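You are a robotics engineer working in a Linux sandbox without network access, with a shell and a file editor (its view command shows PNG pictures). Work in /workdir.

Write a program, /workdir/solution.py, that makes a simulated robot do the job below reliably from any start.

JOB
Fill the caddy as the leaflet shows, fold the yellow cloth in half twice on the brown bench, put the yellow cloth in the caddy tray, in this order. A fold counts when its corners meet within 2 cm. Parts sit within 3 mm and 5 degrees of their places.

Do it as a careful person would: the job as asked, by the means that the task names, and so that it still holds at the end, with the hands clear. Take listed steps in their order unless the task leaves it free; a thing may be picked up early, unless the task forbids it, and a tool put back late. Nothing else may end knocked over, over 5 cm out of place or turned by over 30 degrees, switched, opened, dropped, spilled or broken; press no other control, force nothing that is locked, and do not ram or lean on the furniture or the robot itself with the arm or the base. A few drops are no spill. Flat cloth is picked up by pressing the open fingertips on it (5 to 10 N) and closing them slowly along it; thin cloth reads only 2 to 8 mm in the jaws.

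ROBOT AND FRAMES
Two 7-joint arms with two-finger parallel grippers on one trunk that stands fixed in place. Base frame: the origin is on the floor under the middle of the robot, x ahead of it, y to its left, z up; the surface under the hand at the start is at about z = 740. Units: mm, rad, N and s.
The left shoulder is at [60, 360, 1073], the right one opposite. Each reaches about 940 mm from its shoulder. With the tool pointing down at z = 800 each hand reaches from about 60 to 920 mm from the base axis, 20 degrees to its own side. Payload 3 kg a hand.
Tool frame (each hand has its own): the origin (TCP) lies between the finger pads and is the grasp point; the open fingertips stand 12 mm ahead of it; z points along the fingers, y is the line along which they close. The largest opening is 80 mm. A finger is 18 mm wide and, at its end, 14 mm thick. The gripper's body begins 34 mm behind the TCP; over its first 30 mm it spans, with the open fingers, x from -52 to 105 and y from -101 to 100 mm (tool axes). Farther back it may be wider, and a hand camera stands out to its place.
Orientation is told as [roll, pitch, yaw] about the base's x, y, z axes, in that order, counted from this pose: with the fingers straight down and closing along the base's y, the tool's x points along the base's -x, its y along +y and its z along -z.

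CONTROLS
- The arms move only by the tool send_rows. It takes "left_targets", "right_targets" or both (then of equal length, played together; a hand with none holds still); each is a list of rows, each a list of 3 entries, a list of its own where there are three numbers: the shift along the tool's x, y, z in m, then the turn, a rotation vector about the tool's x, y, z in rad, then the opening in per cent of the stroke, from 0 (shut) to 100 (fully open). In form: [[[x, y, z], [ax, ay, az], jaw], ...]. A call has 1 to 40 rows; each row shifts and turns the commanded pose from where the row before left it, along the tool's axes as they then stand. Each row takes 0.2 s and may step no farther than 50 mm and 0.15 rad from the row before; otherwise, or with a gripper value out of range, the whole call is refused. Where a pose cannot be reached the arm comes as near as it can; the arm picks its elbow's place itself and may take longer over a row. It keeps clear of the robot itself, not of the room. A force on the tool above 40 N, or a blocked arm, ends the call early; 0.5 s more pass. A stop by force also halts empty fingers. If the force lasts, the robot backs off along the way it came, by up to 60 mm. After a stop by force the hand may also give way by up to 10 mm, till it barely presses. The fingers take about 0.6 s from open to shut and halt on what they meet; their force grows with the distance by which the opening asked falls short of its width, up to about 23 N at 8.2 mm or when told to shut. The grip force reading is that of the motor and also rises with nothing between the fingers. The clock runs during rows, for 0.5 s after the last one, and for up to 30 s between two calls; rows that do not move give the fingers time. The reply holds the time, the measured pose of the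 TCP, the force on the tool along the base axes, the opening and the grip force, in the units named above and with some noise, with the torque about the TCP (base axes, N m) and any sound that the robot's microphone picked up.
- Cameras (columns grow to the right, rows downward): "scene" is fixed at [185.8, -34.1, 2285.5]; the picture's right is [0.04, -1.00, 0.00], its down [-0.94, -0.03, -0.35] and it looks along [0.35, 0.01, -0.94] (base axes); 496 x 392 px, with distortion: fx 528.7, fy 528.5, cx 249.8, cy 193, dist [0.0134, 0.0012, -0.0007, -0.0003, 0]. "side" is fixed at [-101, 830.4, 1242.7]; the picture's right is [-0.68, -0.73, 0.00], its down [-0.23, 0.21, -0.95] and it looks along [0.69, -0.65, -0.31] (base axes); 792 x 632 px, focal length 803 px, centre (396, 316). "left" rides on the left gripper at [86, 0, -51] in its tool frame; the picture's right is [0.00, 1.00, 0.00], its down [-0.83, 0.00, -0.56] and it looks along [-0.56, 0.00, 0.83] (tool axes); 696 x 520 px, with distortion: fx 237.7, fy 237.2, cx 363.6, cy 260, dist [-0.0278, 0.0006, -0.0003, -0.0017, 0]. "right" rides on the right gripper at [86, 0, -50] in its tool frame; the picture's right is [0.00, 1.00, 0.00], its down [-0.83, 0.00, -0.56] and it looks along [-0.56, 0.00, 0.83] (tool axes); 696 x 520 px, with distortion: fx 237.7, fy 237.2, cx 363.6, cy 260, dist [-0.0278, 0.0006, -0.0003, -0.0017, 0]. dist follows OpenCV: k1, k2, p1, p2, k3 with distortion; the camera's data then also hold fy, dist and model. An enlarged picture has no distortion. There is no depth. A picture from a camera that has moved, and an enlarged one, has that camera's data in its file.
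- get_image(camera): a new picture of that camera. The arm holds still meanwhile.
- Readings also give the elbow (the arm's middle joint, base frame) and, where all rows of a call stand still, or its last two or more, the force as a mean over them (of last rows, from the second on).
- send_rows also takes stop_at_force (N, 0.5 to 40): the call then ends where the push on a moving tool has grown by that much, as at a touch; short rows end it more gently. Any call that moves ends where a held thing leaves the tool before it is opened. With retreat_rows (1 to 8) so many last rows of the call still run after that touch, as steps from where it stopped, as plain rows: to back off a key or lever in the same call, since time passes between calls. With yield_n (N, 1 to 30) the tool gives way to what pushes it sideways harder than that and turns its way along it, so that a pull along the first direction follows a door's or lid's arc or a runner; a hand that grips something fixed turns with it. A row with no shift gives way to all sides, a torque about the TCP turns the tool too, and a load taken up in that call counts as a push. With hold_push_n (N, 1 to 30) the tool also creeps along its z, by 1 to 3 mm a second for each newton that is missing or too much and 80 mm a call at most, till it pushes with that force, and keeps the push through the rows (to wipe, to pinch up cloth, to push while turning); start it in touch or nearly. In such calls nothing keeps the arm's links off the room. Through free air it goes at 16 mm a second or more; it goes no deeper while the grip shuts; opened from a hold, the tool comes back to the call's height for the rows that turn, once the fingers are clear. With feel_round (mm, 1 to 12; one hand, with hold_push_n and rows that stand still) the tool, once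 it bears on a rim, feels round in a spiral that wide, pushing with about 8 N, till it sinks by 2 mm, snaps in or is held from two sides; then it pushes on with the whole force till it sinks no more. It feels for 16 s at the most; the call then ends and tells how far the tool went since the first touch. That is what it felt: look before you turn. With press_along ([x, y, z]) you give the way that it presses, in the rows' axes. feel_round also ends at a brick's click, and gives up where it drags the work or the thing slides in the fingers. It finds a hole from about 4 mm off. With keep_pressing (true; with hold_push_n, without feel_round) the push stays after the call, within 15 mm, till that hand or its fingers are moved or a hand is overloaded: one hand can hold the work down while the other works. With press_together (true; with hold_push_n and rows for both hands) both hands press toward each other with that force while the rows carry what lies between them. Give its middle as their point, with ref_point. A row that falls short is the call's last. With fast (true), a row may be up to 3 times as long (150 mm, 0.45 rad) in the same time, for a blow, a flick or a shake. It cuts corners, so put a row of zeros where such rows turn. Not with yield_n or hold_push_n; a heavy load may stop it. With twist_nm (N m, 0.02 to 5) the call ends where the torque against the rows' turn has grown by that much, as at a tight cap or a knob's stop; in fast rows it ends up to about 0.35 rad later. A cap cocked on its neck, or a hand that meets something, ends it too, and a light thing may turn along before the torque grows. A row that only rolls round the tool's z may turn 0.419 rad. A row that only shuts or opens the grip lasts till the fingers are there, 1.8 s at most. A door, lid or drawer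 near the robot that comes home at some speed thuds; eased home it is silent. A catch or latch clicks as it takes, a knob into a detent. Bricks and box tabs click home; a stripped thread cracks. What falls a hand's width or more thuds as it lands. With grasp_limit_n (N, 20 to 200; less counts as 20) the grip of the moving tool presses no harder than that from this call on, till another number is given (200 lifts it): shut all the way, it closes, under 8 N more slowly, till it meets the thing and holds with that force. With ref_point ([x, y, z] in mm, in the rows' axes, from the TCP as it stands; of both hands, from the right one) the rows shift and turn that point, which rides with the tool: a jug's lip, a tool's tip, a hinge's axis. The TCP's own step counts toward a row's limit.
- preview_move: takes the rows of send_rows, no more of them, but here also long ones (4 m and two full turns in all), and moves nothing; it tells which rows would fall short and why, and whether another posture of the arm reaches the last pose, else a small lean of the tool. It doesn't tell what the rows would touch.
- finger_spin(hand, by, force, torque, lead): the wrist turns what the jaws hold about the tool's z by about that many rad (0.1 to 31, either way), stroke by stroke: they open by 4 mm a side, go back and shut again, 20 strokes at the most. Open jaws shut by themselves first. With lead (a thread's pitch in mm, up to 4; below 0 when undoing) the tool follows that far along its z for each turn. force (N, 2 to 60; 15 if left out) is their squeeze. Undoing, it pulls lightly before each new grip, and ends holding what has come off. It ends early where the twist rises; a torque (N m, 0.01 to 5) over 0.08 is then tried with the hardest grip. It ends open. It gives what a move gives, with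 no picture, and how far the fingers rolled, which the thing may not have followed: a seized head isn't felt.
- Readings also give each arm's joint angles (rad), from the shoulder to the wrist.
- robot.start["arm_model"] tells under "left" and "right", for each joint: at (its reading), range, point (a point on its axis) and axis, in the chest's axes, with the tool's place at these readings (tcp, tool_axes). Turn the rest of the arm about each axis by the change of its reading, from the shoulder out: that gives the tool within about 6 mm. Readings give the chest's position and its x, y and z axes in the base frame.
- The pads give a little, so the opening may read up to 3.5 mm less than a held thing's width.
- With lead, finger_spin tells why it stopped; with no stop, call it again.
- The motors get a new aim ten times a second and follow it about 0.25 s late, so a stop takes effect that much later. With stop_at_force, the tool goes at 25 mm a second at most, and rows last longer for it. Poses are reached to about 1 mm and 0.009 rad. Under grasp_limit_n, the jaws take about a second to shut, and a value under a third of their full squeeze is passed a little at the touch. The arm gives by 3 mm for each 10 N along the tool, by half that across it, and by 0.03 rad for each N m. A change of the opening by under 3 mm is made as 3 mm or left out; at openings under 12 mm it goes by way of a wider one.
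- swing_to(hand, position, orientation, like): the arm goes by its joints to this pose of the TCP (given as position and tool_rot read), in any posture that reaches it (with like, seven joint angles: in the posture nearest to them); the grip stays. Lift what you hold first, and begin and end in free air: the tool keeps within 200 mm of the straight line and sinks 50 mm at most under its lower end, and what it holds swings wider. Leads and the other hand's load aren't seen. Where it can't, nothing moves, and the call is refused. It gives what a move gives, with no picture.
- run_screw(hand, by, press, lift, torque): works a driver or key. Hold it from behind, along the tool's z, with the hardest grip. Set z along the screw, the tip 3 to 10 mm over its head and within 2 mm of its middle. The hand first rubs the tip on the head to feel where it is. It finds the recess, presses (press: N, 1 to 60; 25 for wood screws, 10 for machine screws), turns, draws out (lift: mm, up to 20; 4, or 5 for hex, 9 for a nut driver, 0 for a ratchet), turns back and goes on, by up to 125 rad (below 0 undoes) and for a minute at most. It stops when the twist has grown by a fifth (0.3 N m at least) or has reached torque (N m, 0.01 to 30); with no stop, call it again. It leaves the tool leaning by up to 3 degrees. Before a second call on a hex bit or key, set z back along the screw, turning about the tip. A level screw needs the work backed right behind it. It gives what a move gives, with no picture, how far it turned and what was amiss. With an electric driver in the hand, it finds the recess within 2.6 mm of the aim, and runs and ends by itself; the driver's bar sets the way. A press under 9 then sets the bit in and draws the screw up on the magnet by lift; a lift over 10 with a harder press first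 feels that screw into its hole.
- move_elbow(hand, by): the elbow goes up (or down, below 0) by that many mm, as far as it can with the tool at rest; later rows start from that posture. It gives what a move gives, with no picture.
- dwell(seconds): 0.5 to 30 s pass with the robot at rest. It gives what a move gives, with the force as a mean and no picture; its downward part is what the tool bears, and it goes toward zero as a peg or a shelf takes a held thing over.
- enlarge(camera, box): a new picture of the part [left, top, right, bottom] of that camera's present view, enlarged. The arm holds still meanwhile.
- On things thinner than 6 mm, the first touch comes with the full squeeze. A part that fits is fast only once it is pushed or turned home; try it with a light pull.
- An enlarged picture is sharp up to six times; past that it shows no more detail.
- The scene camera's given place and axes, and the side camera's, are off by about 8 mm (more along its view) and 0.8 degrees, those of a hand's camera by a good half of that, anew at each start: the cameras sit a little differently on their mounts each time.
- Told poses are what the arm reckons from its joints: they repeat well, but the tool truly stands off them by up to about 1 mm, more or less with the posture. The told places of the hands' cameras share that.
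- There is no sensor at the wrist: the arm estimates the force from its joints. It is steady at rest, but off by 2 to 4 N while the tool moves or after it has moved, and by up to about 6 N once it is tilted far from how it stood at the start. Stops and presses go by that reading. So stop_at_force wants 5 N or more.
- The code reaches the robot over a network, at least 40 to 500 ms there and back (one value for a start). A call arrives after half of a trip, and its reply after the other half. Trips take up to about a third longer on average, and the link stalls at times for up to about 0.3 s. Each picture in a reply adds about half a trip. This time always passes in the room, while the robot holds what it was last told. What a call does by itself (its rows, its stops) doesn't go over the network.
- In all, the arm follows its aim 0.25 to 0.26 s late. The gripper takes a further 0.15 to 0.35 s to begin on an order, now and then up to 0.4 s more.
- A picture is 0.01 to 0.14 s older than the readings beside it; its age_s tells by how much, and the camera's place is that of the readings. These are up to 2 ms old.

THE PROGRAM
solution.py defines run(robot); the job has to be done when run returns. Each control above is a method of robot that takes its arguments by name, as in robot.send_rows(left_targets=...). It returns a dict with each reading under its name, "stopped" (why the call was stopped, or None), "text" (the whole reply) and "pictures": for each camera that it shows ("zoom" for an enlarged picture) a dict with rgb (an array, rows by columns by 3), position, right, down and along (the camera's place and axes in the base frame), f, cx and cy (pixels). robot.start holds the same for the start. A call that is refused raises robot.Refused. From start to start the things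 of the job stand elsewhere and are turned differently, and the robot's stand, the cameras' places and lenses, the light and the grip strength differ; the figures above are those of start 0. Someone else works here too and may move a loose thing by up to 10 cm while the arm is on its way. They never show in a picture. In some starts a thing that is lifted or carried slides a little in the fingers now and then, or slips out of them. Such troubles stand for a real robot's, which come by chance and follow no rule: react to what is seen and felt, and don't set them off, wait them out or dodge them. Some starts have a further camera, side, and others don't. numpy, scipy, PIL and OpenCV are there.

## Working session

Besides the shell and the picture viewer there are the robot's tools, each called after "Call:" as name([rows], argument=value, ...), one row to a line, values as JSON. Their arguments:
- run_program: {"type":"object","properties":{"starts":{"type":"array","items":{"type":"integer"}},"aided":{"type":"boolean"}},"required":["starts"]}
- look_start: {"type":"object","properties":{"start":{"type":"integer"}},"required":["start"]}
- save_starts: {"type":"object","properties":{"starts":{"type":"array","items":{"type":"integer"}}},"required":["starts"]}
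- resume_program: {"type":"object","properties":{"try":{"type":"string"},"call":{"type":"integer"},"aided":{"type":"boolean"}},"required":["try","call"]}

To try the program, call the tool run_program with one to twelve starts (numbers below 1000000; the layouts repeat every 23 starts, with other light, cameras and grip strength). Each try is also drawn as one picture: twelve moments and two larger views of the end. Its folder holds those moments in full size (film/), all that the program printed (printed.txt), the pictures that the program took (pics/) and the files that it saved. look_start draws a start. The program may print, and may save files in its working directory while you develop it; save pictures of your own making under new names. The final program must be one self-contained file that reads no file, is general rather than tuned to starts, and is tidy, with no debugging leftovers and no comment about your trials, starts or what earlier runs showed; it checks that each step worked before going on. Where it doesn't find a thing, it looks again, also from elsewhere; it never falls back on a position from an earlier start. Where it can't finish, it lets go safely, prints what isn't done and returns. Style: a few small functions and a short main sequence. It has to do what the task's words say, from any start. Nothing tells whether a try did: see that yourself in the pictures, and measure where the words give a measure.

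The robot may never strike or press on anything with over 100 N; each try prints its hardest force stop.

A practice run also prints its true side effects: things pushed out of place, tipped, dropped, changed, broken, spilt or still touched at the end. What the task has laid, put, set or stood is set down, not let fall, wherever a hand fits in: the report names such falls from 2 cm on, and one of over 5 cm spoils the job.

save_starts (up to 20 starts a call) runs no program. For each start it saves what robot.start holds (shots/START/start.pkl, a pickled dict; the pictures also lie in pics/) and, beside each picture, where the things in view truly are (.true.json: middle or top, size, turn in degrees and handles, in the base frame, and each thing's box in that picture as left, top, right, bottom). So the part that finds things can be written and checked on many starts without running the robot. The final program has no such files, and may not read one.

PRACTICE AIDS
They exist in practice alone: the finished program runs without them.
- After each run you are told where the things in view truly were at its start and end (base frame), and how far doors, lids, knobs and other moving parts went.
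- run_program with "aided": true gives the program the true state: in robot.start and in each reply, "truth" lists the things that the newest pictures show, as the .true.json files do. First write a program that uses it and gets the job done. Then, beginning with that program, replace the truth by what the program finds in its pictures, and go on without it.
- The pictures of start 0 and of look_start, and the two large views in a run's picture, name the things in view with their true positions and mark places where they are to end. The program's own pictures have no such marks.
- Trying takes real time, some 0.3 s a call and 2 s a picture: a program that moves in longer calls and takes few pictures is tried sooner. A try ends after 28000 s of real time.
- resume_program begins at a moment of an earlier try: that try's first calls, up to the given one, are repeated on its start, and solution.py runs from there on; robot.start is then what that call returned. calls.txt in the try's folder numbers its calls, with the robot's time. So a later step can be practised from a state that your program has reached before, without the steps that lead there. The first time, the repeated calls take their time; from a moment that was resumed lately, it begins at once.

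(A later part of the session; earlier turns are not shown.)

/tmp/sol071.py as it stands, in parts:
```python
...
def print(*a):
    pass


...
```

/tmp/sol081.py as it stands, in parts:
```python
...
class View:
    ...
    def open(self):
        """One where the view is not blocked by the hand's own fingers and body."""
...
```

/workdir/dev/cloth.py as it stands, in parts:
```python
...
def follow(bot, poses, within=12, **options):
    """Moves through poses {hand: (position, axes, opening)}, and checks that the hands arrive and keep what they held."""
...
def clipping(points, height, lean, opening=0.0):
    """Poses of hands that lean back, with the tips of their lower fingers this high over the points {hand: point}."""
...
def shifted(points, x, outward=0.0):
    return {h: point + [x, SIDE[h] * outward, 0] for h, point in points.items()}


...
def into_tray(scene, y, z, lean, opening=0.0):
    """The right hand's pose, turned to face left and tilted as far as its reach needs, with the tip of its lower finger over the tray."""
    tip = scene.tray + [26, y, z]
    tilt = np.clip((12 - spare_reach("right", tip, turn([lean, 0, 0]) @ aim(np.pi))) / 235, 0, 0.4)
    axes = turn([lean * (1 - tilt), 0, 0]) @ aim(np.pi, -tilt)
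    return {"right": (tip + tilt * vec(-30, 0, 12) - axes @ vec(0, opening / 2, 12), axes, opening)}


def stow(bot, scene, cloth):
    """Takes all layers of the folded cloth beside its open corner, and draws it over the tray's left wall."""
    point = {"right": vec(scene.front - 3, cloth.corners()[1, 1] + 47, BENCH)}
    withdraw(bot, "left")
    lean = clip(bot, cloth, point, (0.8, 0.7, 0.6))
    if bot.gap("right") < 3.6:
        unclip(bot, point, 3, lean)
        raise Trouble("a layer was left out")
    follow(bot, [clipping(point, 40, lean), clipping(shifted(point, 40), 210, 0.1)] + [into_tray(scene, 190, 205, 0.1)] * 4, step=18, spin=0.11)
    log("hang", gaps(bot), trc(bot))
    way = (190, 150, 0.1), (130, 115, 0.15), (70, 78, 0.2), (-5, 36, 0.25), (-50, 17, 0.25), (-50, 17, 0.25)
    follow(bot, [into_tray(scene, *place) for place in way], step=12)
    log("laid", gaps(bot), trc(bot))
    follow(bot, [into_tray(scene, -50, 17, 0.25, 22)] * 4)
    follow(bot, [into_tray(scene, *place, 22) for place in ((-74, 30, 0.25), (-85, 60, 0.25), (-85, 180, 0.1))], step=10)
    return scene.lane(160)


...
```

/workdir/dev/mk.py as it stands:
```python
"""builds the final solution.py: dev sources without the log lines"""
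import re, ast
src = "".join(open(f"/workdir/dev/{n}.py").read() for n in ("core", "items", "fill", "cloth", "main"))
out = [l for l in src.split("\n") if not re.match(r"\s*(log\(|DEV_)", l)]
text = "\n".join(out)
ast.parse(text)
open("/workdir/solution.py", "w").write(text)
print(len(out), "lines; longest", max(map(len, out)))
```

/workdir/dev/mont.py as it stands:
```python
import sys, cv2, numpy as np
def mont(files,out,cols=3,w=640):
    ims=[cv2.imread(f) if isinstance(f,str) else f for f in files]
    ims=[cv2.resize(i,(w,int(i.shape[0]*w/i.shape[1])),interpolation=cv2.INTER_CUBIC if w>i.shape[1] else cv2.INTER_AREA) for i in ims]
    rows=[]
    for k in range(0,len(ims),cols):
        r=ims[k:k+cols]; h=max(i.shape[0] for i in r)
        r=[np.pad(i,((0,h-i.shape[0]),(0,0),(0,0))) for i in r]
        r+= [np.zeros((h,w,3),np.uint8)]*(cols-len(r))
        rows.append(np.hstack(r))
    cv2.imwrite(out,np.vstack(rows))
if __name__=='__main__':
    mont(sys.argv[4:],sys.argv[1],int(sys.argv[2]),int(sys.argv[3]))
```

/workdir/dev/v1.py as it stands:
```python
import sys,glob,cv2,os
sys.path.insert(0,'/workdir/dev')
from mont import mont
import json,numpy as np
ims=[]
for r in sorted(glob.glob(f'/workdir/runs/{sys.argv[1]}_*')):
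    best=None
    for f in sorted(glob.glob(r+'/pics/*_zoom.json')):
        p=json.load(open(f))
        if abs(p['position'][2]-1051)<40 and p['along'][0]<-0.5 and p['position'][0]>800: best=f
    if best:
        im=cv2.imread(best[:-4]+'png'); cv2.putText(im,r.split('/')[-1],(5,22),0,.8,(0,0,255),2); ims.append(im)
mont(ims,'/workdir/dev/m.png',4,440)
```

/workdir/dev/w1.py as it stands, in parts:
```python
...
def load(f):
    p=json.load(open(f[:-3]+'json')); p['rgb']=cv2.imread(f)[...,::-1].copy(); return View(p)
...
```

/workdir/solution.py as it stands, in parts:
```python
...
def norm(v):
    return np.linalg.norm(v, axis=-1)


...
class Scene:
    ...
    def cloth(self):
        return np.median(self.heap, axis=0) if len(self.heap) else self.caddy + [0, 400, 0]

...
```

View /workdir/dev/m.png

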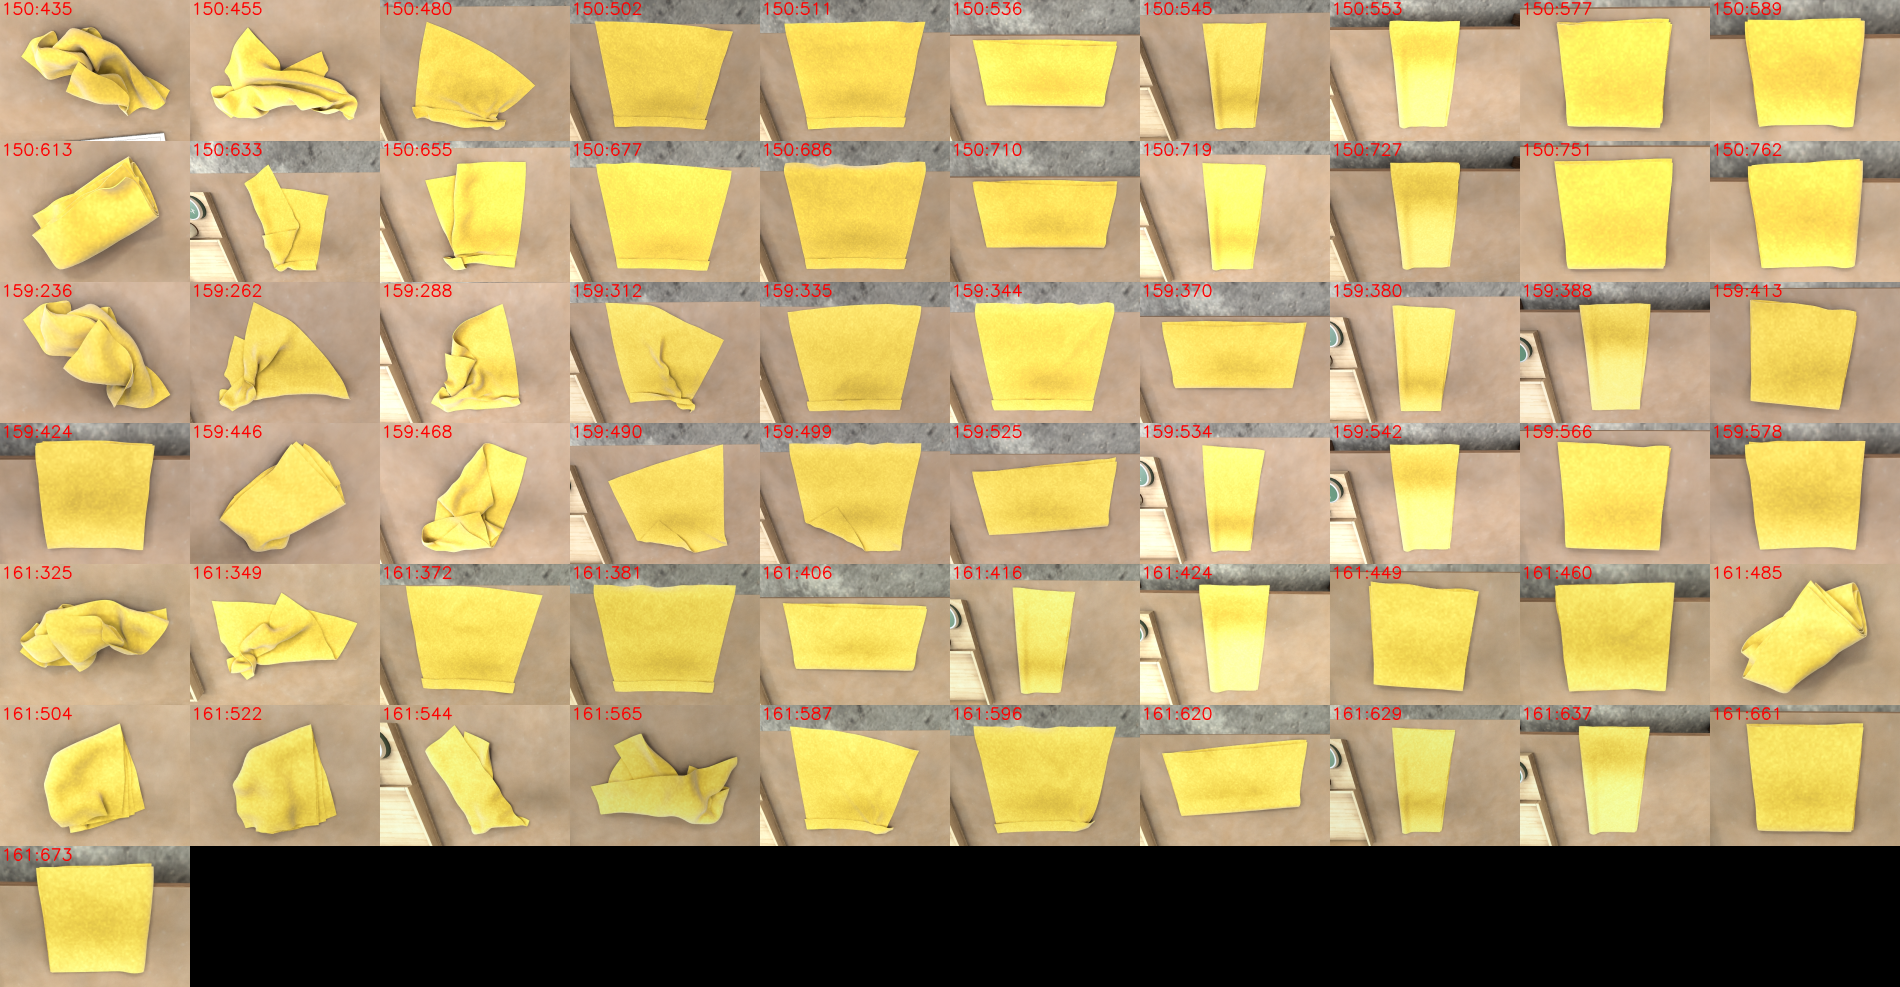

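```bash
cd /workdir; cat dev/c23.py | head -50; for r in runs/084* runs/085*; do echo $r; tail -32 $r/printed.txt | cut -c1-220; done; python - <<'E'
import glob,json,numpy as np
for r in sorted(glob.glob('runs/089_*')+glob.glob('runs/088_*')):
    fs=sorted(glob.glob(r+'/pics/*.json')); out=[]
    for a,b in zip(fs,fs[1:]):
        if a.endswith('right.json'):
            p=json.load(open(a))
            if p['position'][0]<480 and p['right'][2]<-0.6 and p['position'][2]<1000 and p['along'][1]>0.5 and 'zoom' in fs[fs.index(a)-1]:
                n=int(b.split('/')[-1][:3])-int(a.split('/')[-1][:3])
                out.append((np.round(p['position']).astype(int).tolist(),b.split('_')[-1][:-5],n))
    print(r[5:],out)
E
```

```text
def run(robot):
    bot, scene = resumed(robot)
    point, lean = {"right": vec(scene.front - 3, bot.pos("right")[1], BENCH)}, 0.8
    unclip(bot, point, 3, lean)
    cloth = see_cloth(bot, scene, scene.lane(60))
    log("before", rel(bot))
    near = turn_about(bot, scene, cloth)
    for tries in range(3):
        cloth = see_cloth(bot, scene, near)
        step = next_step(bot, scene, cloth, TURNED, tries)
        log(step.__name__, rel(bot))
        if step == open_out:
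            return
        near = step(bot, scene, cloth)
        if step == stow:
            break
    log(is_stowed(bot, scene, see_tray(bot, scene)), trc(bot))
    bot.move("right", (scene.tray + [0, -80, 170], aim(1.57), 80), (scene.tray + [0, -80, 120], aim(1.57), 80), (None, None, None))
    bot.look("right", scene.tray + [0, -70, 0] + square(90, 90) * [1, 0.5, 1])
    bot.move("right", (scene.tray + [0, 0, 200], aim(1.57), 80), (scene.tray + [-10, 80, 140], aim(-1.57), 80), (None, None, None))
    bot.look("right", scene.tray + [0, 70, 0] + square(90, 90) * [1, 0.5, 1])
runs/084_start120
runs/085_start120
088_start139 [([452, -69, 945], 'left', 12), ([458, -56, 938], 'left', 12), ([434, -26, 956], 'zoom', 11)]
088_start140 [([442, -256, 957], 'left', 12), ([450, -189, 947], 'left', 12), ([435, -170, 956], 'zoom', 11)]
088_start141 [([442, -276, 957], 'left', 12), ([452, -192, 947], 'left', 12), ([436, -171, 956], 'zoom', 12)]
088_start142 [([441, -275, 958], 'left', 12), ([451, -190, 947], 'left', 11), ([435, -169, 956], 'zoom', 12)]
088_start143 [([440, -274, 958], 'left', 11), ([449, -189, 947], 'left', 12), ([433, -169, 956], 'zoom', 12)]
088_start144 [([442, -277, 958], 'left', 12), ([452, -193, 947], 'left', 11), ([436, -170, 956], 'zoom', 12)]
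088_start145 [([441, -278, 958], 'left', 12), ([451, -190, 946], 'left', 12), ([436, -172, 955], 'zoom', 12)]
088_start147 [([442, -257, 956], 'left', 12), ([450, -190, 947], 'left', 11), ([435, -167, 956], 'zoom', 12)]
088_start148 [([447, -164, 952], 'left', 12), ([453, -148, 945], 'left', 11), ([434, -130, 956], 'zoom', 12)]
088_start149 [([448, -164, 951], 'left', 12), ([453, -151, 945], 'left', 12), ([435, -128, 955], 'zoom', 12)]
088_start151 [([452, -69, 945], 'left', 11), ([458, -55, 938], 'left', 12), ([434, -28, 956], 'zoom', 12)]
088_start156 [([440, -276, 958], 'left', 12), ([450, -191, 947], 'left', 12), ([433, -167, 955], 'zoom', 13)]
089_start146 [([441, -276, 957], 'left', 12), ([451, -185, 946], 'left', 12), ([435, -176, 954], 'zoom', 12)]
089_start150 [([443, -259, 957], 'left', 11), ([450, -188, 946], 'left', 11), ([434, -170, 956], 'right', 12), ([442, -254, 957], 'left', 12), ([451, -190, 947], 'left', 12), ([434, -170, 956], 'zoom', 11)]
089_start152 [([441, -255, 957], 'left', 12), ([450, -187, 947], 'left', 11), ([435, -168, 955], 'zoom', 11)]
089_start153 [([446, -165, 952], 'left', 12), ([453, -145, 945], 'left', 12), ([434, -124, 956], 'zoom', 12)]
089_start154 [([443, -255, 956], 'left', 12), ([450, -190, 947], 'left', 12), ([435, -170, 955], 'zoom', 12)]
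089_start155 [([447, -165, 951], 'left', 12), ([453, -148, 944], 'left', 11), ([434, -126, 956], 'zoom', 12)]
089_start157 [([445, -212, 954], 'left', 12), ([451, -192, 947], 'left', 11), ([434, -170, 956], 'zoom', 11)]
089_start158 [([443, -277, 958], 'left', 12), ([451, -194, 947], 'left', 12), ([436, -173, 955], 'zoom', 12)]
089_start159 [([447, -157, 951], 'left', 11), ([452, -150, 944], 'left', 12), ([435, -126, 956], 'right', 12), ([447, -162, 950], 'left', 11), ([453, -149, 944], 'left', 12), ([436, -128, 955], 'zoom', 11)]
089_start160 [([446, -160, 951], 'left', 11), ([452, -149, 945], 'left', 11), ([434, -125, 956], 'zoom', 12)]
089_start161 [([444, -206, 954], 'left', 12), ([450, -189, 947], 'left', 12), ([434, -171, 956], 'right', 12), ([444, -209, 954], 'left', 12), ([449, -189, 947], 'left', 11), ([434, -171, 956], 'zoom', 11)]
089_start172 [([447, -162, 950], 'left', 12), ([452, -147, 944], 'left', 12), ([434, -127, 955], 'right', 12), ([447, -159, 951], 'left', 11), ([452, -147, 944], 'left', 12), ([435, -126, 956], 'zoom', 11)]
```

```bash
cd /workdir && cp dev/cloth.py dev/cloth_089.py && python - <<'E'
p='dev/cloth.py'; s=open(p).read()
old="    follow(bot, [clipping(point, 40, lean), clipping(shifted(point, 40), 210, 0.1)] + [into_tray(scene, 190, 205, 0.1)] * 4, step=18, spin=0.11)\n"
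new="""    beside = into_tray(scene, 190, 205, 0.1)
    follow(bot, [clipping(point, 40, lean), clipping(shifted(point, 40), 210, 0.1), beside], within=45, step=18, spin=0.11)
    follow(bot, [beside] * 2, step=12, spin=0.08)
"""
assert old in s
open(p,'w').write(s.replace(old,new))
E
python dev/mk.py && python dev/chk.py && diff dev/solution_089.py solution.py; cp solution.py dev/solution_090.py
```

```text
1913 lines; longest 159
undefined set()
unused set()
1809c1809,1811
<     follow(bot, [clipping(point, 40, lean), clipping(shifted(point, 40), 210, 0.1)] + [into_tray(scene, 190, 205, 0.1)] * 4, step=18, spin=0.11)
---
>     beside = into_tray(scene, 190, 205, 0.1)
>     follow(bot, [clipping(point, 40, lean), clipping(shifted(point, 40), 210, 0.1), beside], within=45, step=18, spin=0.11)
>     follow(bot, [beside] * 2, step=12, spin=0.08)
```

Call:
run_program(starts=[162,163,170,171,173,179,180,182,184,195])

```text
start 162: the program ran to its end; ended at 994 s after 468 calls; force stops 0; side effects: none; picture: runs/090_start162/film.png
truly, at the start (base frame, mm): door oil bottle middle [587.0, 335.0, 790.0], turned 36.0 degrees; round wax brush middle [849.0, 415.0, 800.0], turned -83.0 degrees; touch-up pen middle [739.0, 313.0, 796.0], turned -101.0 degrees; small wax tin middle [785.0, 642.0, 761.0], turned 128.0 degrees; filler stick middle [945.0, 463.0, 779.0], turned -108.0 degrees; lock graphite puffer middle [665.0, 331.0, 788.0], turned -121.0 degrees; yellow cloth middle [746.0, 227.0, 760.0], its own corners [[691.0, 232.0, 741.0], [744.0, 120.0, 741.0], [753.0, 213.0, 796.0], [802.0, 357.0, 741.0]], 25% lying open; brown bench top [871.0, 150.0, 740.0], turned -90.0 degrees; caddy tray top [790.0, -170.0, 748.0], turned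 -90.0 degrees; plywood caddy middle [730.0, -170.0, 762.0], turned -90.0 degrees
truly, at the end (base frame, mm): door oil bottle middle [654.0, -130.0, 798.0], turned 3.0 degrees; round wax brush middle [654.0, -210.0, 808.0], turned -140.0 degrees; touch-up pen middle [655.0, -274.0, 804.0], turned -94.0 degrees; small wax tin middle [595.0, -86.0, 769.0], turned 74.0 degrees; filler stick middle [593.0, -175.0, 787.0], turned -99.0 degrees; lock graphite puffer middle [592.0, -255.0, 796.0], turned -149.0 degrees; yellow cloth middle [791.0, -174.0, 752.0], its own corners [[857.0, -255.0, 750.0], [860.0, -255.0, 752.0], [858.0, -253.0, 754.0], [852.0, -250.0, 764.0]], 27% lying open; brown bench top [871.0, 150.0, 740.0], turned -90.0 degrees; caddy tray top [790.0, -170.0, 748.0], turned -90.0 degrees
Trying again: the left hand did not get there: stopped in row 36 (left hand): the held thing left the tool; the commanded pose is now the measured one
Trying again: the pinch did not take
Trying again: the cloth slipped out

start 163: the program ran to its end; ended at 869 s after 406 calls; force stops 0; side effects: none; picture: runs/090_start163/film.png
truly, at the start (base frame, mm): door oil bottle middle [534.0, 279.0, 790.0], turned 48.0 degrees; round wax brush middle [727.0, 313.0, 800.0], turned -78.0 degrees; touch-up pen middle [812.0, 198.0, 796.0], turned -81.0 degrees; small wax tin middle [661.0, 412.0, 761.0], turned -42.0 degrees; filler stick middle [637.0, 186.0, 779.0], turned 105.0 degrees; lock graphite puffer middle [586.0, 180.0, 788.0], turned -64.0 degrees; yellow cloth middle [802.0, -28.0, 761.0], its own corners [[760.0, -23.0, 741.0], [789.0, -143.0, 741.0], [790.0, -53.0, 796.0], [819.0, 107.0, 741.0]], 22% lying open;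 brown bench top [871.0, -50.0, 740.0], turned -90.0 degrees; caddy tray top [790.0, -370.0, 748.0], turned -90.0 degrees; plywood caddy middle [730.0, -370.0, 762.0], turned -90.0 degrees
truly, at the end (base frame, mm): door oil bottle middle [653.0, -330.0, 798.0], turned -12.0 degrees; round wax brush middle [655.0, -410.0, 808.0], turned -79.0 degrees; touch-up pen middle [655.0, -473.0, 804.0], turned -52.0 degrees; small wax tin middle [596.0, -285.0, 769.0], turned -98.0 degrees; filler stick middle [592.0, -375.0, 787.0], turned 56.0 degrees; lock graphite puffer middle [591.0, -456.0, 796.0], turned -80.0 degrees; yellow cloth middle [792.0, -375.0, 752.0], its own corners [[862.0, -450.0, 750.0], [868.0, -446.0, 755.0], [864.0, -447.0, 757.0], [860.0, -454.0, 749.0]], 27% lying open; brown bench top [871.0, -50.0, 740.0], turned -90.0 degrees; caddy tray top [790.0, -370.0, 748.0], turned -90.0 degrees; plywood caddy middle [730.0, -370.0, 762.0], turned -90.0 degrees
Trying again: a hand did not get there: None

start 170: the program ran to its end; ended at 717 s after 411 calls; force stops 0; side effects: none; picture: runs/090_start170/film.png
truly, at the start (base frame, mm): door oil bottle middle [800.0, 436.0, 790.0], turned 40.0 degrees; round wax brush middle [848.0, 356.0, 800.0], turned -79.0 degrees; touch-up pen middle [748.0, 219.0, 796.0], turned -56.0 degrees; small wax tin middle [638.0, 415.0, 761.0], turned -4.0 degrees; filler stick middle [636.0, 116.0, 779.0], turned 147.0 degrees; lock graphite puffer middle [625.0, 224.0, 788.0], turned -115.0 degrees; yellow cloth middle [830.0, 56.0, 766.0], its own corners [[778.0, 51.0, 743.0], [857.0, -56.0, 741.0], [784.0, -4.0, 782.0], [820.0, 205.0, 762.0]], 21% lying open; brown bench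 top [871.0, -50.0, 740.0], turned -90.0 degrees; caddy tray top [790.0, -370.0, 748.0], turned -90.0 degrees; plywood caddy middle [730.0, -370.0, 762.0], turned -90.0 degrees
truly, at the end (base frame, mm): door oil bottle middle [654.0, -330.0, 798.0], turned 18.0 degrees; round wax brush middle [656.0, -410.0, 808.0], turned 162.0 degrees; touch-up pen middle [655.0, -474.0, 804.0], turned -28.0 degrees; small wax tin middle [595.0, -286.0, 769.0], turned -61.0 degrees; filler stick middle [592.0, -375.0, 787.0], turned 96.0 degrees; lock graphite puffer middle [591.0, -456.0, 796.0], turned -131.0 degrees; yellow cloth middle [791.0, -376.0, 753.0], its own corners [[858.0, -456.0, 749.0], [863.0, -447.0, 753.0], [860.0, -449.0, 752.0], [861.0, -453.0, 750.0]], 27% lying open; brown bench top [871.0, -50.0, 740.0], turned -90.0 degrees; caddy tray top [790.0, -370.0, 748.0], turned -90.0 degrees; plywood caddy middle [730.0, -370.0, 762.0], turned -90.0 degrees
Trying again: the left hand did not get there: stopped in row 19 (left hand): the held thing left the tool; the commanded pose is now the measured one
Trying again: the pinch did not take

start 171: the program ran to its end; ended at 1045 s after 520 calls; force stops 0; side effects: none; picture: runs/090_start171/film.png
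truly, at the start (base frame, mm): door oil bottle middle [860.0, 296.0, 790.0], turned -79.0 degrees; round wax brush middle [827.0, 482.0, 800.0], turned -83.0 degrees; touch-up pen middle [698.0, 321.0, 796.0], turned -125.0 degrees; small wax tin middle [603.0, 159.0, 761.0], turned 138.0 degrees; filler stick middle [566.0, 338.0, 779.0], turned 38.0 degrees; lock graphite puffer middle [587.0, 280.0, 788.0], turned -166.0 degrees; yellow cloth middle [806.0, 116.0, 770.0], its own corners [[770.0, 97.0, 741.0], [803.0, 0.0, 741.0], [756.0, 78.0, 783.0], [797.0, 248.0, 741.0]], 19% lying open; brown bench top [871.0, 50.0, 740.0], turned -90.0 degrees; caddy tray top [790.0, -270.0, 748.0], turned -90.0 degrees; plywood caddy middle [730.0, -270.0, 762.0], turned -90.0 degrees
truly, at the end (base frame, mm): door oil bottle middle [653.0, -230.0, 798.0], turned -144.0 degrees; round wax brush middle [655.0, -310.0, 808.0], turned -100.0 degrees; touch-up pen middle [655.0, -373.0, 804.0], turned -107.0 degrees; small wax tin middle [595.0, -185.0, 769.0], turned 133.0 degrees; filler stick middle [593.0, -276.0, 787.0], turned 81.0 degrees; lock graphite puffer middle [592.0, -355.0, 796.0], turned 164.0 degrees; yellow cloth middle [789.0, -275.0, 752.0], its own corners [[861.0, -353.0, 753.0], [856.0, -355.0, 749.0], [859.0, -347.0, 764.0], [862.0, -351.0, 754.0]], 27% lying open; brown bench top [871.0, 50.0, 740.0], turned -90.0 degrees; caddy tray top [790.0, -270.0, 748.0], turned -90.0 degrees
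Trying again: the left hand did not get there: stopped in row 4 (left hand): the held thing left the tool; the commanded pose is now the measured one
Trying again: the cloth slipped out
Trying again: the cloth slipped out
Trying again: the pinch did not take

start 173: the program ran to its end; ended at 670 s after 347 calls; force stops 0; side effects: none; picture: runs/090_start173/film.png
truly, at the start (base frame, mm): door oil bottle middle [580.0, 206.0, 790.0], turned 114.0 degrees; round wax brush middle [640.0, 213.0, 800.0], turned -95.0 degrees; touch-up pen middle [682.0, 278.0, 796.0], turned -63.0 degrees; small wax tin middle [747.0, 190.0, 761.0], turned 97.0 degrees; filler stick middle [826.0, 345.0, 779.0], turned -176.0 degrees; lock graphite puffer middle [822.0, 207.0, 788.0], turned 142.0 degrees; yellow cloth middle [805.0, 23.0, 763.0], its own corners [[746.0, 23.0, 741.0], [790.0, -97.0, 741.0], [774.0, 8.0, 805.0], [857.0, 162.0, 741.0]], 22% lying open; brown bench top [871.0, -50.0, 740.0], turned -90.0 degrees; caddy tray top [790.0, -370.0, 748.0], turned -90.0 degrees; plywood caddy middle [730.0, -370.0, 762.0], turned -90.0 degrees
truly, at the end (base frame, mm): door oil bottle middle [652.0, -331.0, 798.0], turned 69.0 degrees; round wax brush middle [655.0, -411.0, 808.0], turned -84.0 degrees; touch-up pen middle [655.0, -474.0, 804.0], turned -50.0 degrees; small wax tin middle [595.0, -286.0, 769.0], turned 60.0 degrees; filler stick middle [593.0, -375.0, 787.0], turned 122.0 degrees; lock graphite puffer middle [591.0, -456.0, 796.0], turned 120.0 degrees; yellow cloth middle [796.0, -380.0, 754.0], its own corners [[863.0, -457.0, 752.0], [861.0, -458.0, 750.0], [859.0, -455.0, 755.0], [859.0, -454.0, 753.0]],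 23% lying open; brown bench top [871.0, -50.0, 740.0], turned -90.0 degrees; caddy tray top [790.0, -370.0, 748.0], turned -90.0 degrees; plywood caddy middle [730.0, -370.0, 762.0], turned -90.0 degrees

start 179: the program ran to its end; ended at 576 s after 333 calls; force stops 0; side effects: none; picture: runs/090_start179/film.png
truly, at the start (base frame, mm): door oil bottle middle [765.0, 155.0, 790.0], turned -111.0 degrees; round wax brush middle [778.0, 39.0, 800.0], turned -121.0 degrees; touch-up pen middle [684.0, -129.0, 796.0], turned -83.0 degrees; small wax tin middle [774.0, -84.0, 761.0], turned -4.0 degrees; filler stick middle [615.0, -69.0, 779.0], turned 54.0 degrees; lock graphite puffer middle [854.0, 17.0, 788.0], turned 108.0 degrees; yellow cloth middle [747.0, -298.0, 766.0], its own corners [[696.0, -299.0, 743.0], [745.0, -418.0, 741.0], [705.0, -345.0, 800.0], [769.0, -152.0, 741.0]], 20% lying open; brown bench top [871.0, -350.0, 740.0], turned -90.0 degrees; caddy tray top [790.0, -670.0, 748.0], turned -90.0 degrees
truly, at the end (base frame, mm): door oil bottle middle [653.0, -630.0, 798.0], turned 168.0 degrees; round wax brush middle [655.0, -710.0, 808.0], turned 118.0 degrees; touch-up pen middle [655.0, -773.0, 804.0], turned -158.0 degrees; small wax tin middle [595.0, -585.0, 769.0], turned -60.0 degrees; filler stick middle [591.0, -675.0, 787.0], turned 26.0 degrees; lock graphite puffer middle [591.0, -755.0, 796.0], turned 91.0 degrees; yellow cloth middle [796.0, -676.0, 754.0], its own corners [[847.0, -758.0, 754.0], [856.0, -758.0, 753.0], [851.0, -760.0, 751.0], [853.0, -760.0, 749.0]], 23% lying open; brown bench top [871.0, -350.0, 740.0], turned -90.0 degrees; caddy tray top [790.0, -670.0, 748.0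], turned -90.0 degrees; plywood caddy middle [730.0, -670.0, 762.0], turned -90.0 degrees
Trying again: the right hand did not get there: stopped in row 25 (right hand): the held thing left the tool; the commanded pose is now the measured one

start 180: the program ran to its end; ended at 670 s after 346 calls; force stops 0; side effects: none; picture: runs/090_start180/film.png
truly, at the start (base frame, mm): door oil bottle middle [831.0, 237.0, 790.0], turned 115.0 degrees; round wax brush middle [792.0, 361.0, 800.0], turned -80.0 degrees; touch-up pen middle [709.0, 292.0, 796.0], turned -56.0 degrees; small wax tin middle [873.0, 365.0, 761.0], turned -159.0 degrees; filler stick middle [622.0, 168.0, 779.0], turned 96.0 degrees; lock graphite puffer middle [725.0, 355.0, 788.0], turned 108.0 degrees; yellow cloth middle [811.0, 60.0, 761.0], its own corners [[758.0, 71.0, 741.0], [786.0, -53.0, 741.0], [802.0, 21.0, 790.0], [858.0, 211.0, 741.0]], 27% lying open; brown bench top [871.0, 0.0, 740.0], turned -90.0 degrees; caddy tray top [790.0, -320.0, 748.0], turned -90.0 degrees; plywood caddy middle [730.0, -320.0, 762.0], turned -90.0 degrees
truly, at the end (base frame, mm): door oil bottle middle [654.0, -279.0, 798.0], turned 47.0 degrees; round wax brush middle [655.0, -360.0, 808.0], turned -94.0 degrees; touch-up pen middle [654.0, -424.0, 804.0], turned -79.0 degrees; small wax tin middle [595.0, -235.0, 769.0], turned -177.0 degrees; filler stick middle [591.0, -324.0, 787.0], turned 56.0 degrees; lock graphite puffer middle [591.0, -406.0, 796.0], turned 70.0 degrees; yellow cloth middle [792.0, -324.0, 752.0], its own corners [[863.0, -400.0, 751.0], [866.0, -398.0, 751.0], [861.0, -398.0, 753.0], [861.0, -399.0, 749.0]], 27% lying open;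 brown bench top [871.0, 0.0, 740.0], turned -90.0 degrees; caddy tray top [790.0, -320.0, 748.0], turned -90.0 degrees; plywood caddy middle [730.0, -320.0, 762.0], turned -90.0 degrees

start 182: the program ran to its end; ended at 1097 s after 497 calls; force stops 1, the hardest at 40 N; side effects: none; picture: runs/090_start182/film.png
truly, at the start (base frame, mm): door oil bottle middle [630.0, 335.0, 790.0], turned -153.0 degrees; round wax brush middle [889.0, 409.0, 800.0], turned -55.0 degrees; touch-up pen middle [598.0, 237.0, 796.0], turned -53.0 degrees; small wax tin middle [633.0, 456.0, 761.0], turned 56.0 degrees; filler stick middle [829.0, 500.0, 779.0], turned -72.0 degrees; lock graphite puffer middle [577.0, 182.0, 788.0], turned -62.0 degrees; yellow cloth middle [762.0, 162.0, 765.0], its own corners [[719.0, 179.0, 741.0], [722.0, 49.0, 741.0], [711.0, 163.0, 803.0], [842.0, 287.0, 749.0]], 21% lying open; brown bench top [871.0, 50.0, 740.0], turned -90.0 degrees; caddy tray top [790.0, -270.0, 748.0], turned -90.0 degrees; plywood caddy middle [730.0, -270.0, 762.0], turned -90.0 degrees
truly, at the end (base frame, mm): door oil bottle middle [653.0, -230.0, 798.0], turned -145.0 degrees; round wax brush middle [655.0, -310.0, 808.0], turned -66.0 degrees; touch-up pen middle [655.0, -373.0, 804.0], turned -32.0 degrees; small wax tin middle [595.0, -185.0, 769.0], turned 1.0 degrees; filler stick middle [592.0, -275.0, 787.0], turned -82.0 degrees; lock graphite puffer middle [591.0, -355.0, 796.0], turned -88.0 degrees; yellow cloth middle [797.0, -274.0, 754.0], its own corners [[865.0, -352.0, 750.0], [859.0, -349.0, 749.0], [858.0, -350.0, 754.0], [865.0, -350.0, 752.0]], 23% lying open; brown bench top [871.0, 50.0, 740.0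], turned -90.0 degrees; caddy tray top [790.0, -270.0, 748.0], turned -90.0 degrees
Trying again: the cloth slipped out
Trying again: the pinch did not take

start 184: the program ran to its end; ended at 1811 s after 808 calls; force stops 0; side effects: none; picture: runs/090_start184/film.png
truly, at the start (base frame, mm): door oil bottle middle [622.0, 206.0, 790.0], turned 21.0 degrees; round wax brush middle [637.0, 292.0, 800.0], turned -100.0 degrees; touch-up pen middle [712.0, 299.0, 796.0], turned -69.0 degrees; small wax tin middle [884.0, 330.0, 761.0], turned 20.0 degrees; filler stick middle [684.0, 346.0, 779.0], turned 173.0 degrees; lock graphite puffer middle [798.0, 405.0, 788.0], turned -1.0 degrees; yellow cloth middle [791.0, 4.0, 765.0], its own corners [[752.0, -11.0, 741.0], [830.0, -107.0, 746.0], [752.0, -44.0, 779.0], [753.0, 143.0, 741.0]], 20% lying open; brown bench top [871.0, 0.0, 740.0], turned -90.0 degrees; caddy tray top [790.0, -320.0, 748.0], turned -90.0 degrees; plywood caddy middle [730.0, -320.0, 762.0], turned -90.0 degrees
truly, at the end (base frame, mm): door oil bottle middle [653.0, -281.0, 798.0], turned -17.0 degrees; round wax brush middle [654.0, -361.0, 808.0], turned -109.0 degrees; touch-up pen middle [655.0, -423.0, 804.0], turned -24.0 degrees; small wax tin middle [596.0, -236.0, 769.0], turned -26.0 degrees; filler stick middle [593.0, -326.0, 787.0], turned 117.0 degrees; lock graphite puffer middle [591.0, -406.0, 796.0], turned -40.0 degrees; yellow cloth middle [792.0, -331.0, 752.0], its own corners [[862.0, -406.0, 756.0], [862.0, -405.0, 758.0], [856.0, -414.0, 749.0], [859.0, -412.0, 750.0]], 27% lying open; brown bench top [871.0, 0.0, 740.0], turned -90.0 degrees; caddy tray top [790.0,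 -320.0, 748.0], turned -90.0 degrees; plywood caddy middle [730.0, -320.0, 762.0], turned -90.0 degrees
Trying again: a hand did not get there: None

start 195: the program ran to its end; ended at 923 s after 456 calls; force stops 0; side effects: none; picture: runs/090_start195/film.png
truly, at the start (base frame, mm): door oil bottle middle [671.0, 570.0, 790.0], turned -112.0 degrees; round wax brush middle [739.0, 459.0, 800.0], turned -117.0 degrees; touch-up pen middle [815.0, 275.0, 796.0], turned -76.0 degrees; small wax tin middle [756.0, 543.0, 761.0], turned 43.0 degrees; filler stick middle [604.0, 452.0, 779.0], turned 12.0 degrees; lock graphite puffer middle [752.0, 323.0, 788.0], turned 53.0 degrees; yellow cloth middle [826.0, 71.0, 761.0], its own corners [[770.0, 48.0, 744.0], [864.0, -26.0, 762.0], [808.0, 36.0, 800.0], [810.0, 220.0, 741.0]], 22% lying open; brown bench top [871.0, 50.0, 740.0], turned -90.0 degrees; caddy tray top [790.0, -270.0, 748.0], turned -90.0 degrees; plywood caddy middle [730.0, -270.0, 762.0], turned -90.0 degrees
truly, at the end (base frame, mm): door oil bottle middle [654.0, -231.0, 798.0], turned -176.0 degrees; round wax brush middle [656.0, -310.0, 808.0], turned -133.0 degrees; touch-up pen middle [655.0, -372.0, 804.0], turned -63.0 degrees; small wax tin middle [595.0, -186.0, 769.0], turned -7.0 degrees; filler stick middle [592.0, -275.0, 787.0], turned 2.0 degrees; lock graphite puffer middle [592.0, -355.0, 796.0], turned 14.0 degrees; yellow cloth middle [793.0, -283.0, 752.0], its own corners [[860.0, -356.0, 757.0], [867.0, -356.0, 758.0], [862.0, -361.0, 751.0], [862.0, -363.0, 749.0]], 27% lying open; brown bench top [871.0, 50.0, 740.0], turned -90.0 degrees; caddy tray top [790.0, -270.0, 748.0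], turned -90.0 degrees
```

```bash
cd /workdir && cmp solution.py dev/solution_090.py && cmp solution.py runs/090_start195/solution.py && echo same && python dev/v1.py 090 && python - <<'E'
import numpy as np,glob,json
C={162:[[857,-255,750],[860,-255,752],[858,-253,754],[852,-250,764]],163:[[862,-450,750],[868,-446,755],[864,-447,757],[860,-454,749]],170:[[858,-456,749],[863,-447,753],[860,-449,752],[861,-453,750]],171:[[861,-353,753],[856,-355,749],[859,-347,764],[862,-351,754]],173:[[863,-457,752],[861,-458,750],[859,-455,755],[859,-454,753]],179:[[847,-758,754],[856,-758,753],[851,-760,751],[853,-760,749]],180:[[863,-400,751],[866,-398,751],[861,-398,753],[861,-399,749]],182:[[865,-352,750],[859,-349,749],[858,-350,754],[865,-350,752]],184:[[862,-406,756],[862,-405,758],[856,-414,749],[859,-412,750]],195:[[860,-356,757],[867,-356,758],[862,-361,751],[862,-363,749]]}
for s,c in C.items():
    c=np.array(c); print(s,round(np.linalg.norm(c[:,None]-c,axis=-1).max(),1),end='; ')
print()
for r in sorted(glob.glob('runs/090_*')):
    fs=sorted(glob.glob(r+'/pics/*.json')); out=[]
    for i,(a,b) in enumerate(zip(fs,fs[1:])):
        if a.endswith('right.json'):
            p=json.load(open(a))
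            if p['position'][0]<480 and p['right'][2]<-0.6 and p['position'][2]<1000 and p['along'][1]>0.5 and 'zoom' in fs[i-1]:
                out.append(b.split('_')[-1][:-5])
    print(r[5:],out)
E
```

```text
same
162 15.7; 163 12.8; 170 11.0; 171 17.3; 173 6.2; 179 9.1; 180 5.5; 182 8.3; 184 14.1; 195 12.4; 
090_start162 ['left', 'left', 'zoom']
090_start163 ['left', 'left', 'zoom']
090_start170 ['left', 'left', 'zoom']
090_start171 ['left', 'left', 'zoom']
090_start173 ['left', 'left', 'zoom']
090_start179 ['left', 'left', 'zoom']
090_start180 ['left', 'left', 'zoom']
090_start182 ['left', 'left', 'zoom']
090_start184 ['left', 'left', 'zoom', 'left', 'left', 'left', 'left', 'zoom']
090_start195 ['left', 'left', 'zoom']
```

View /workdir/dev/m.png

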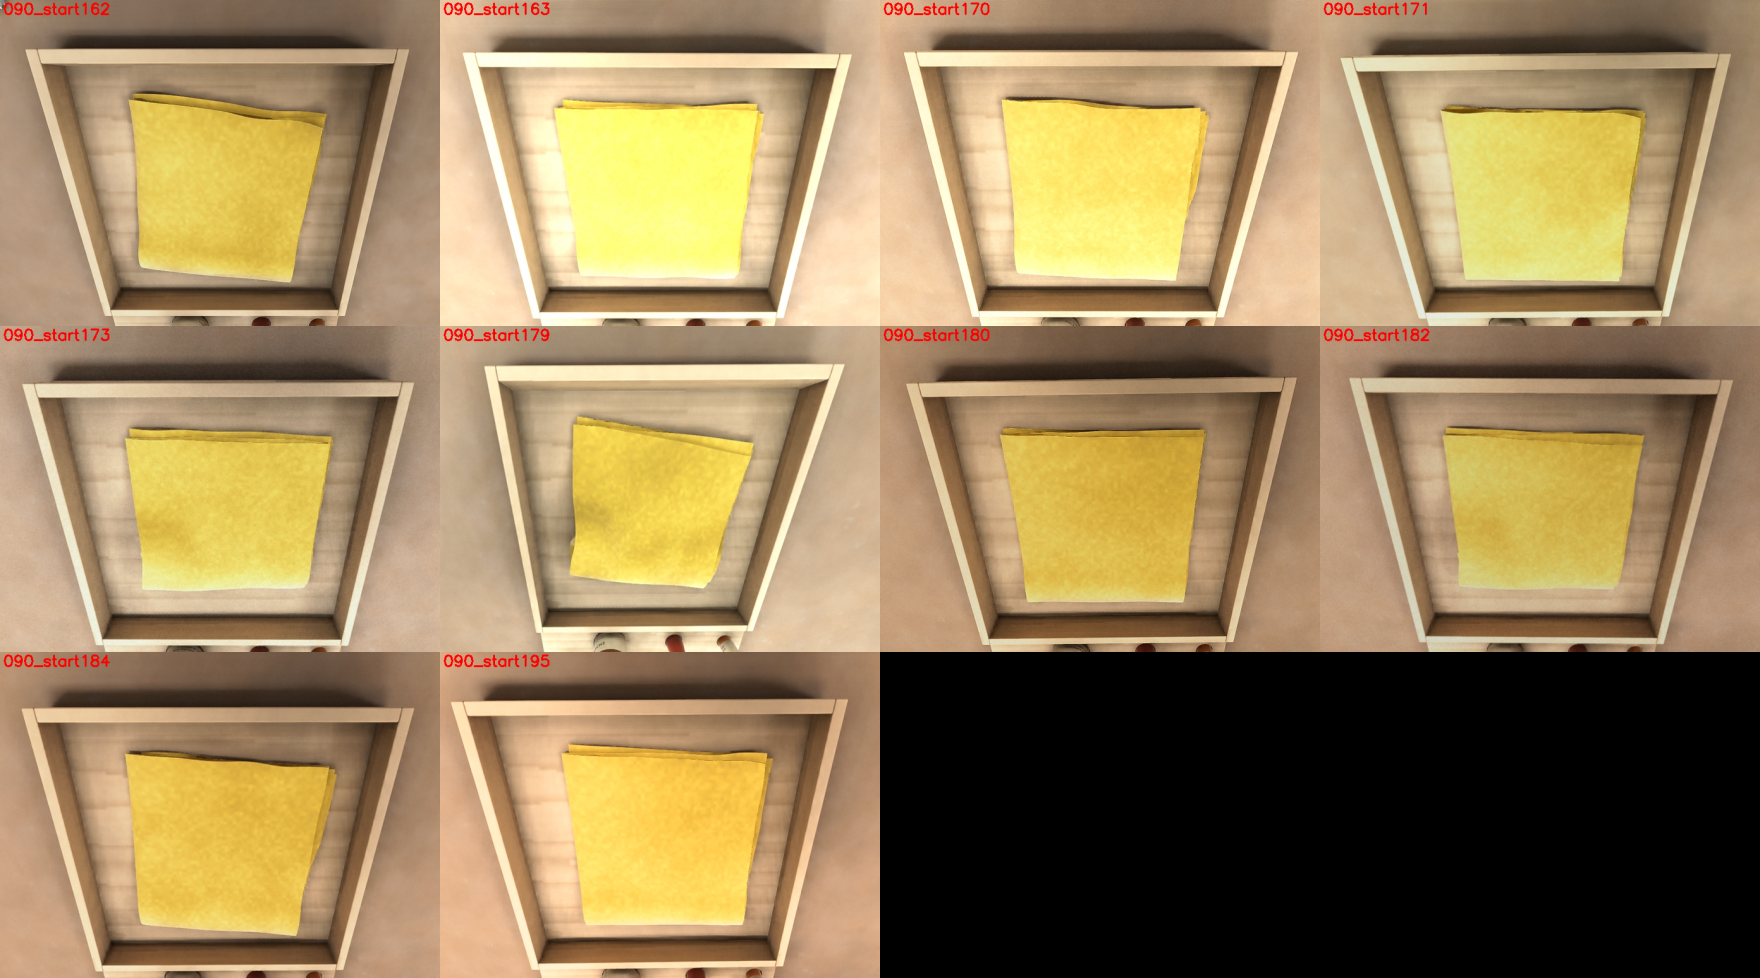

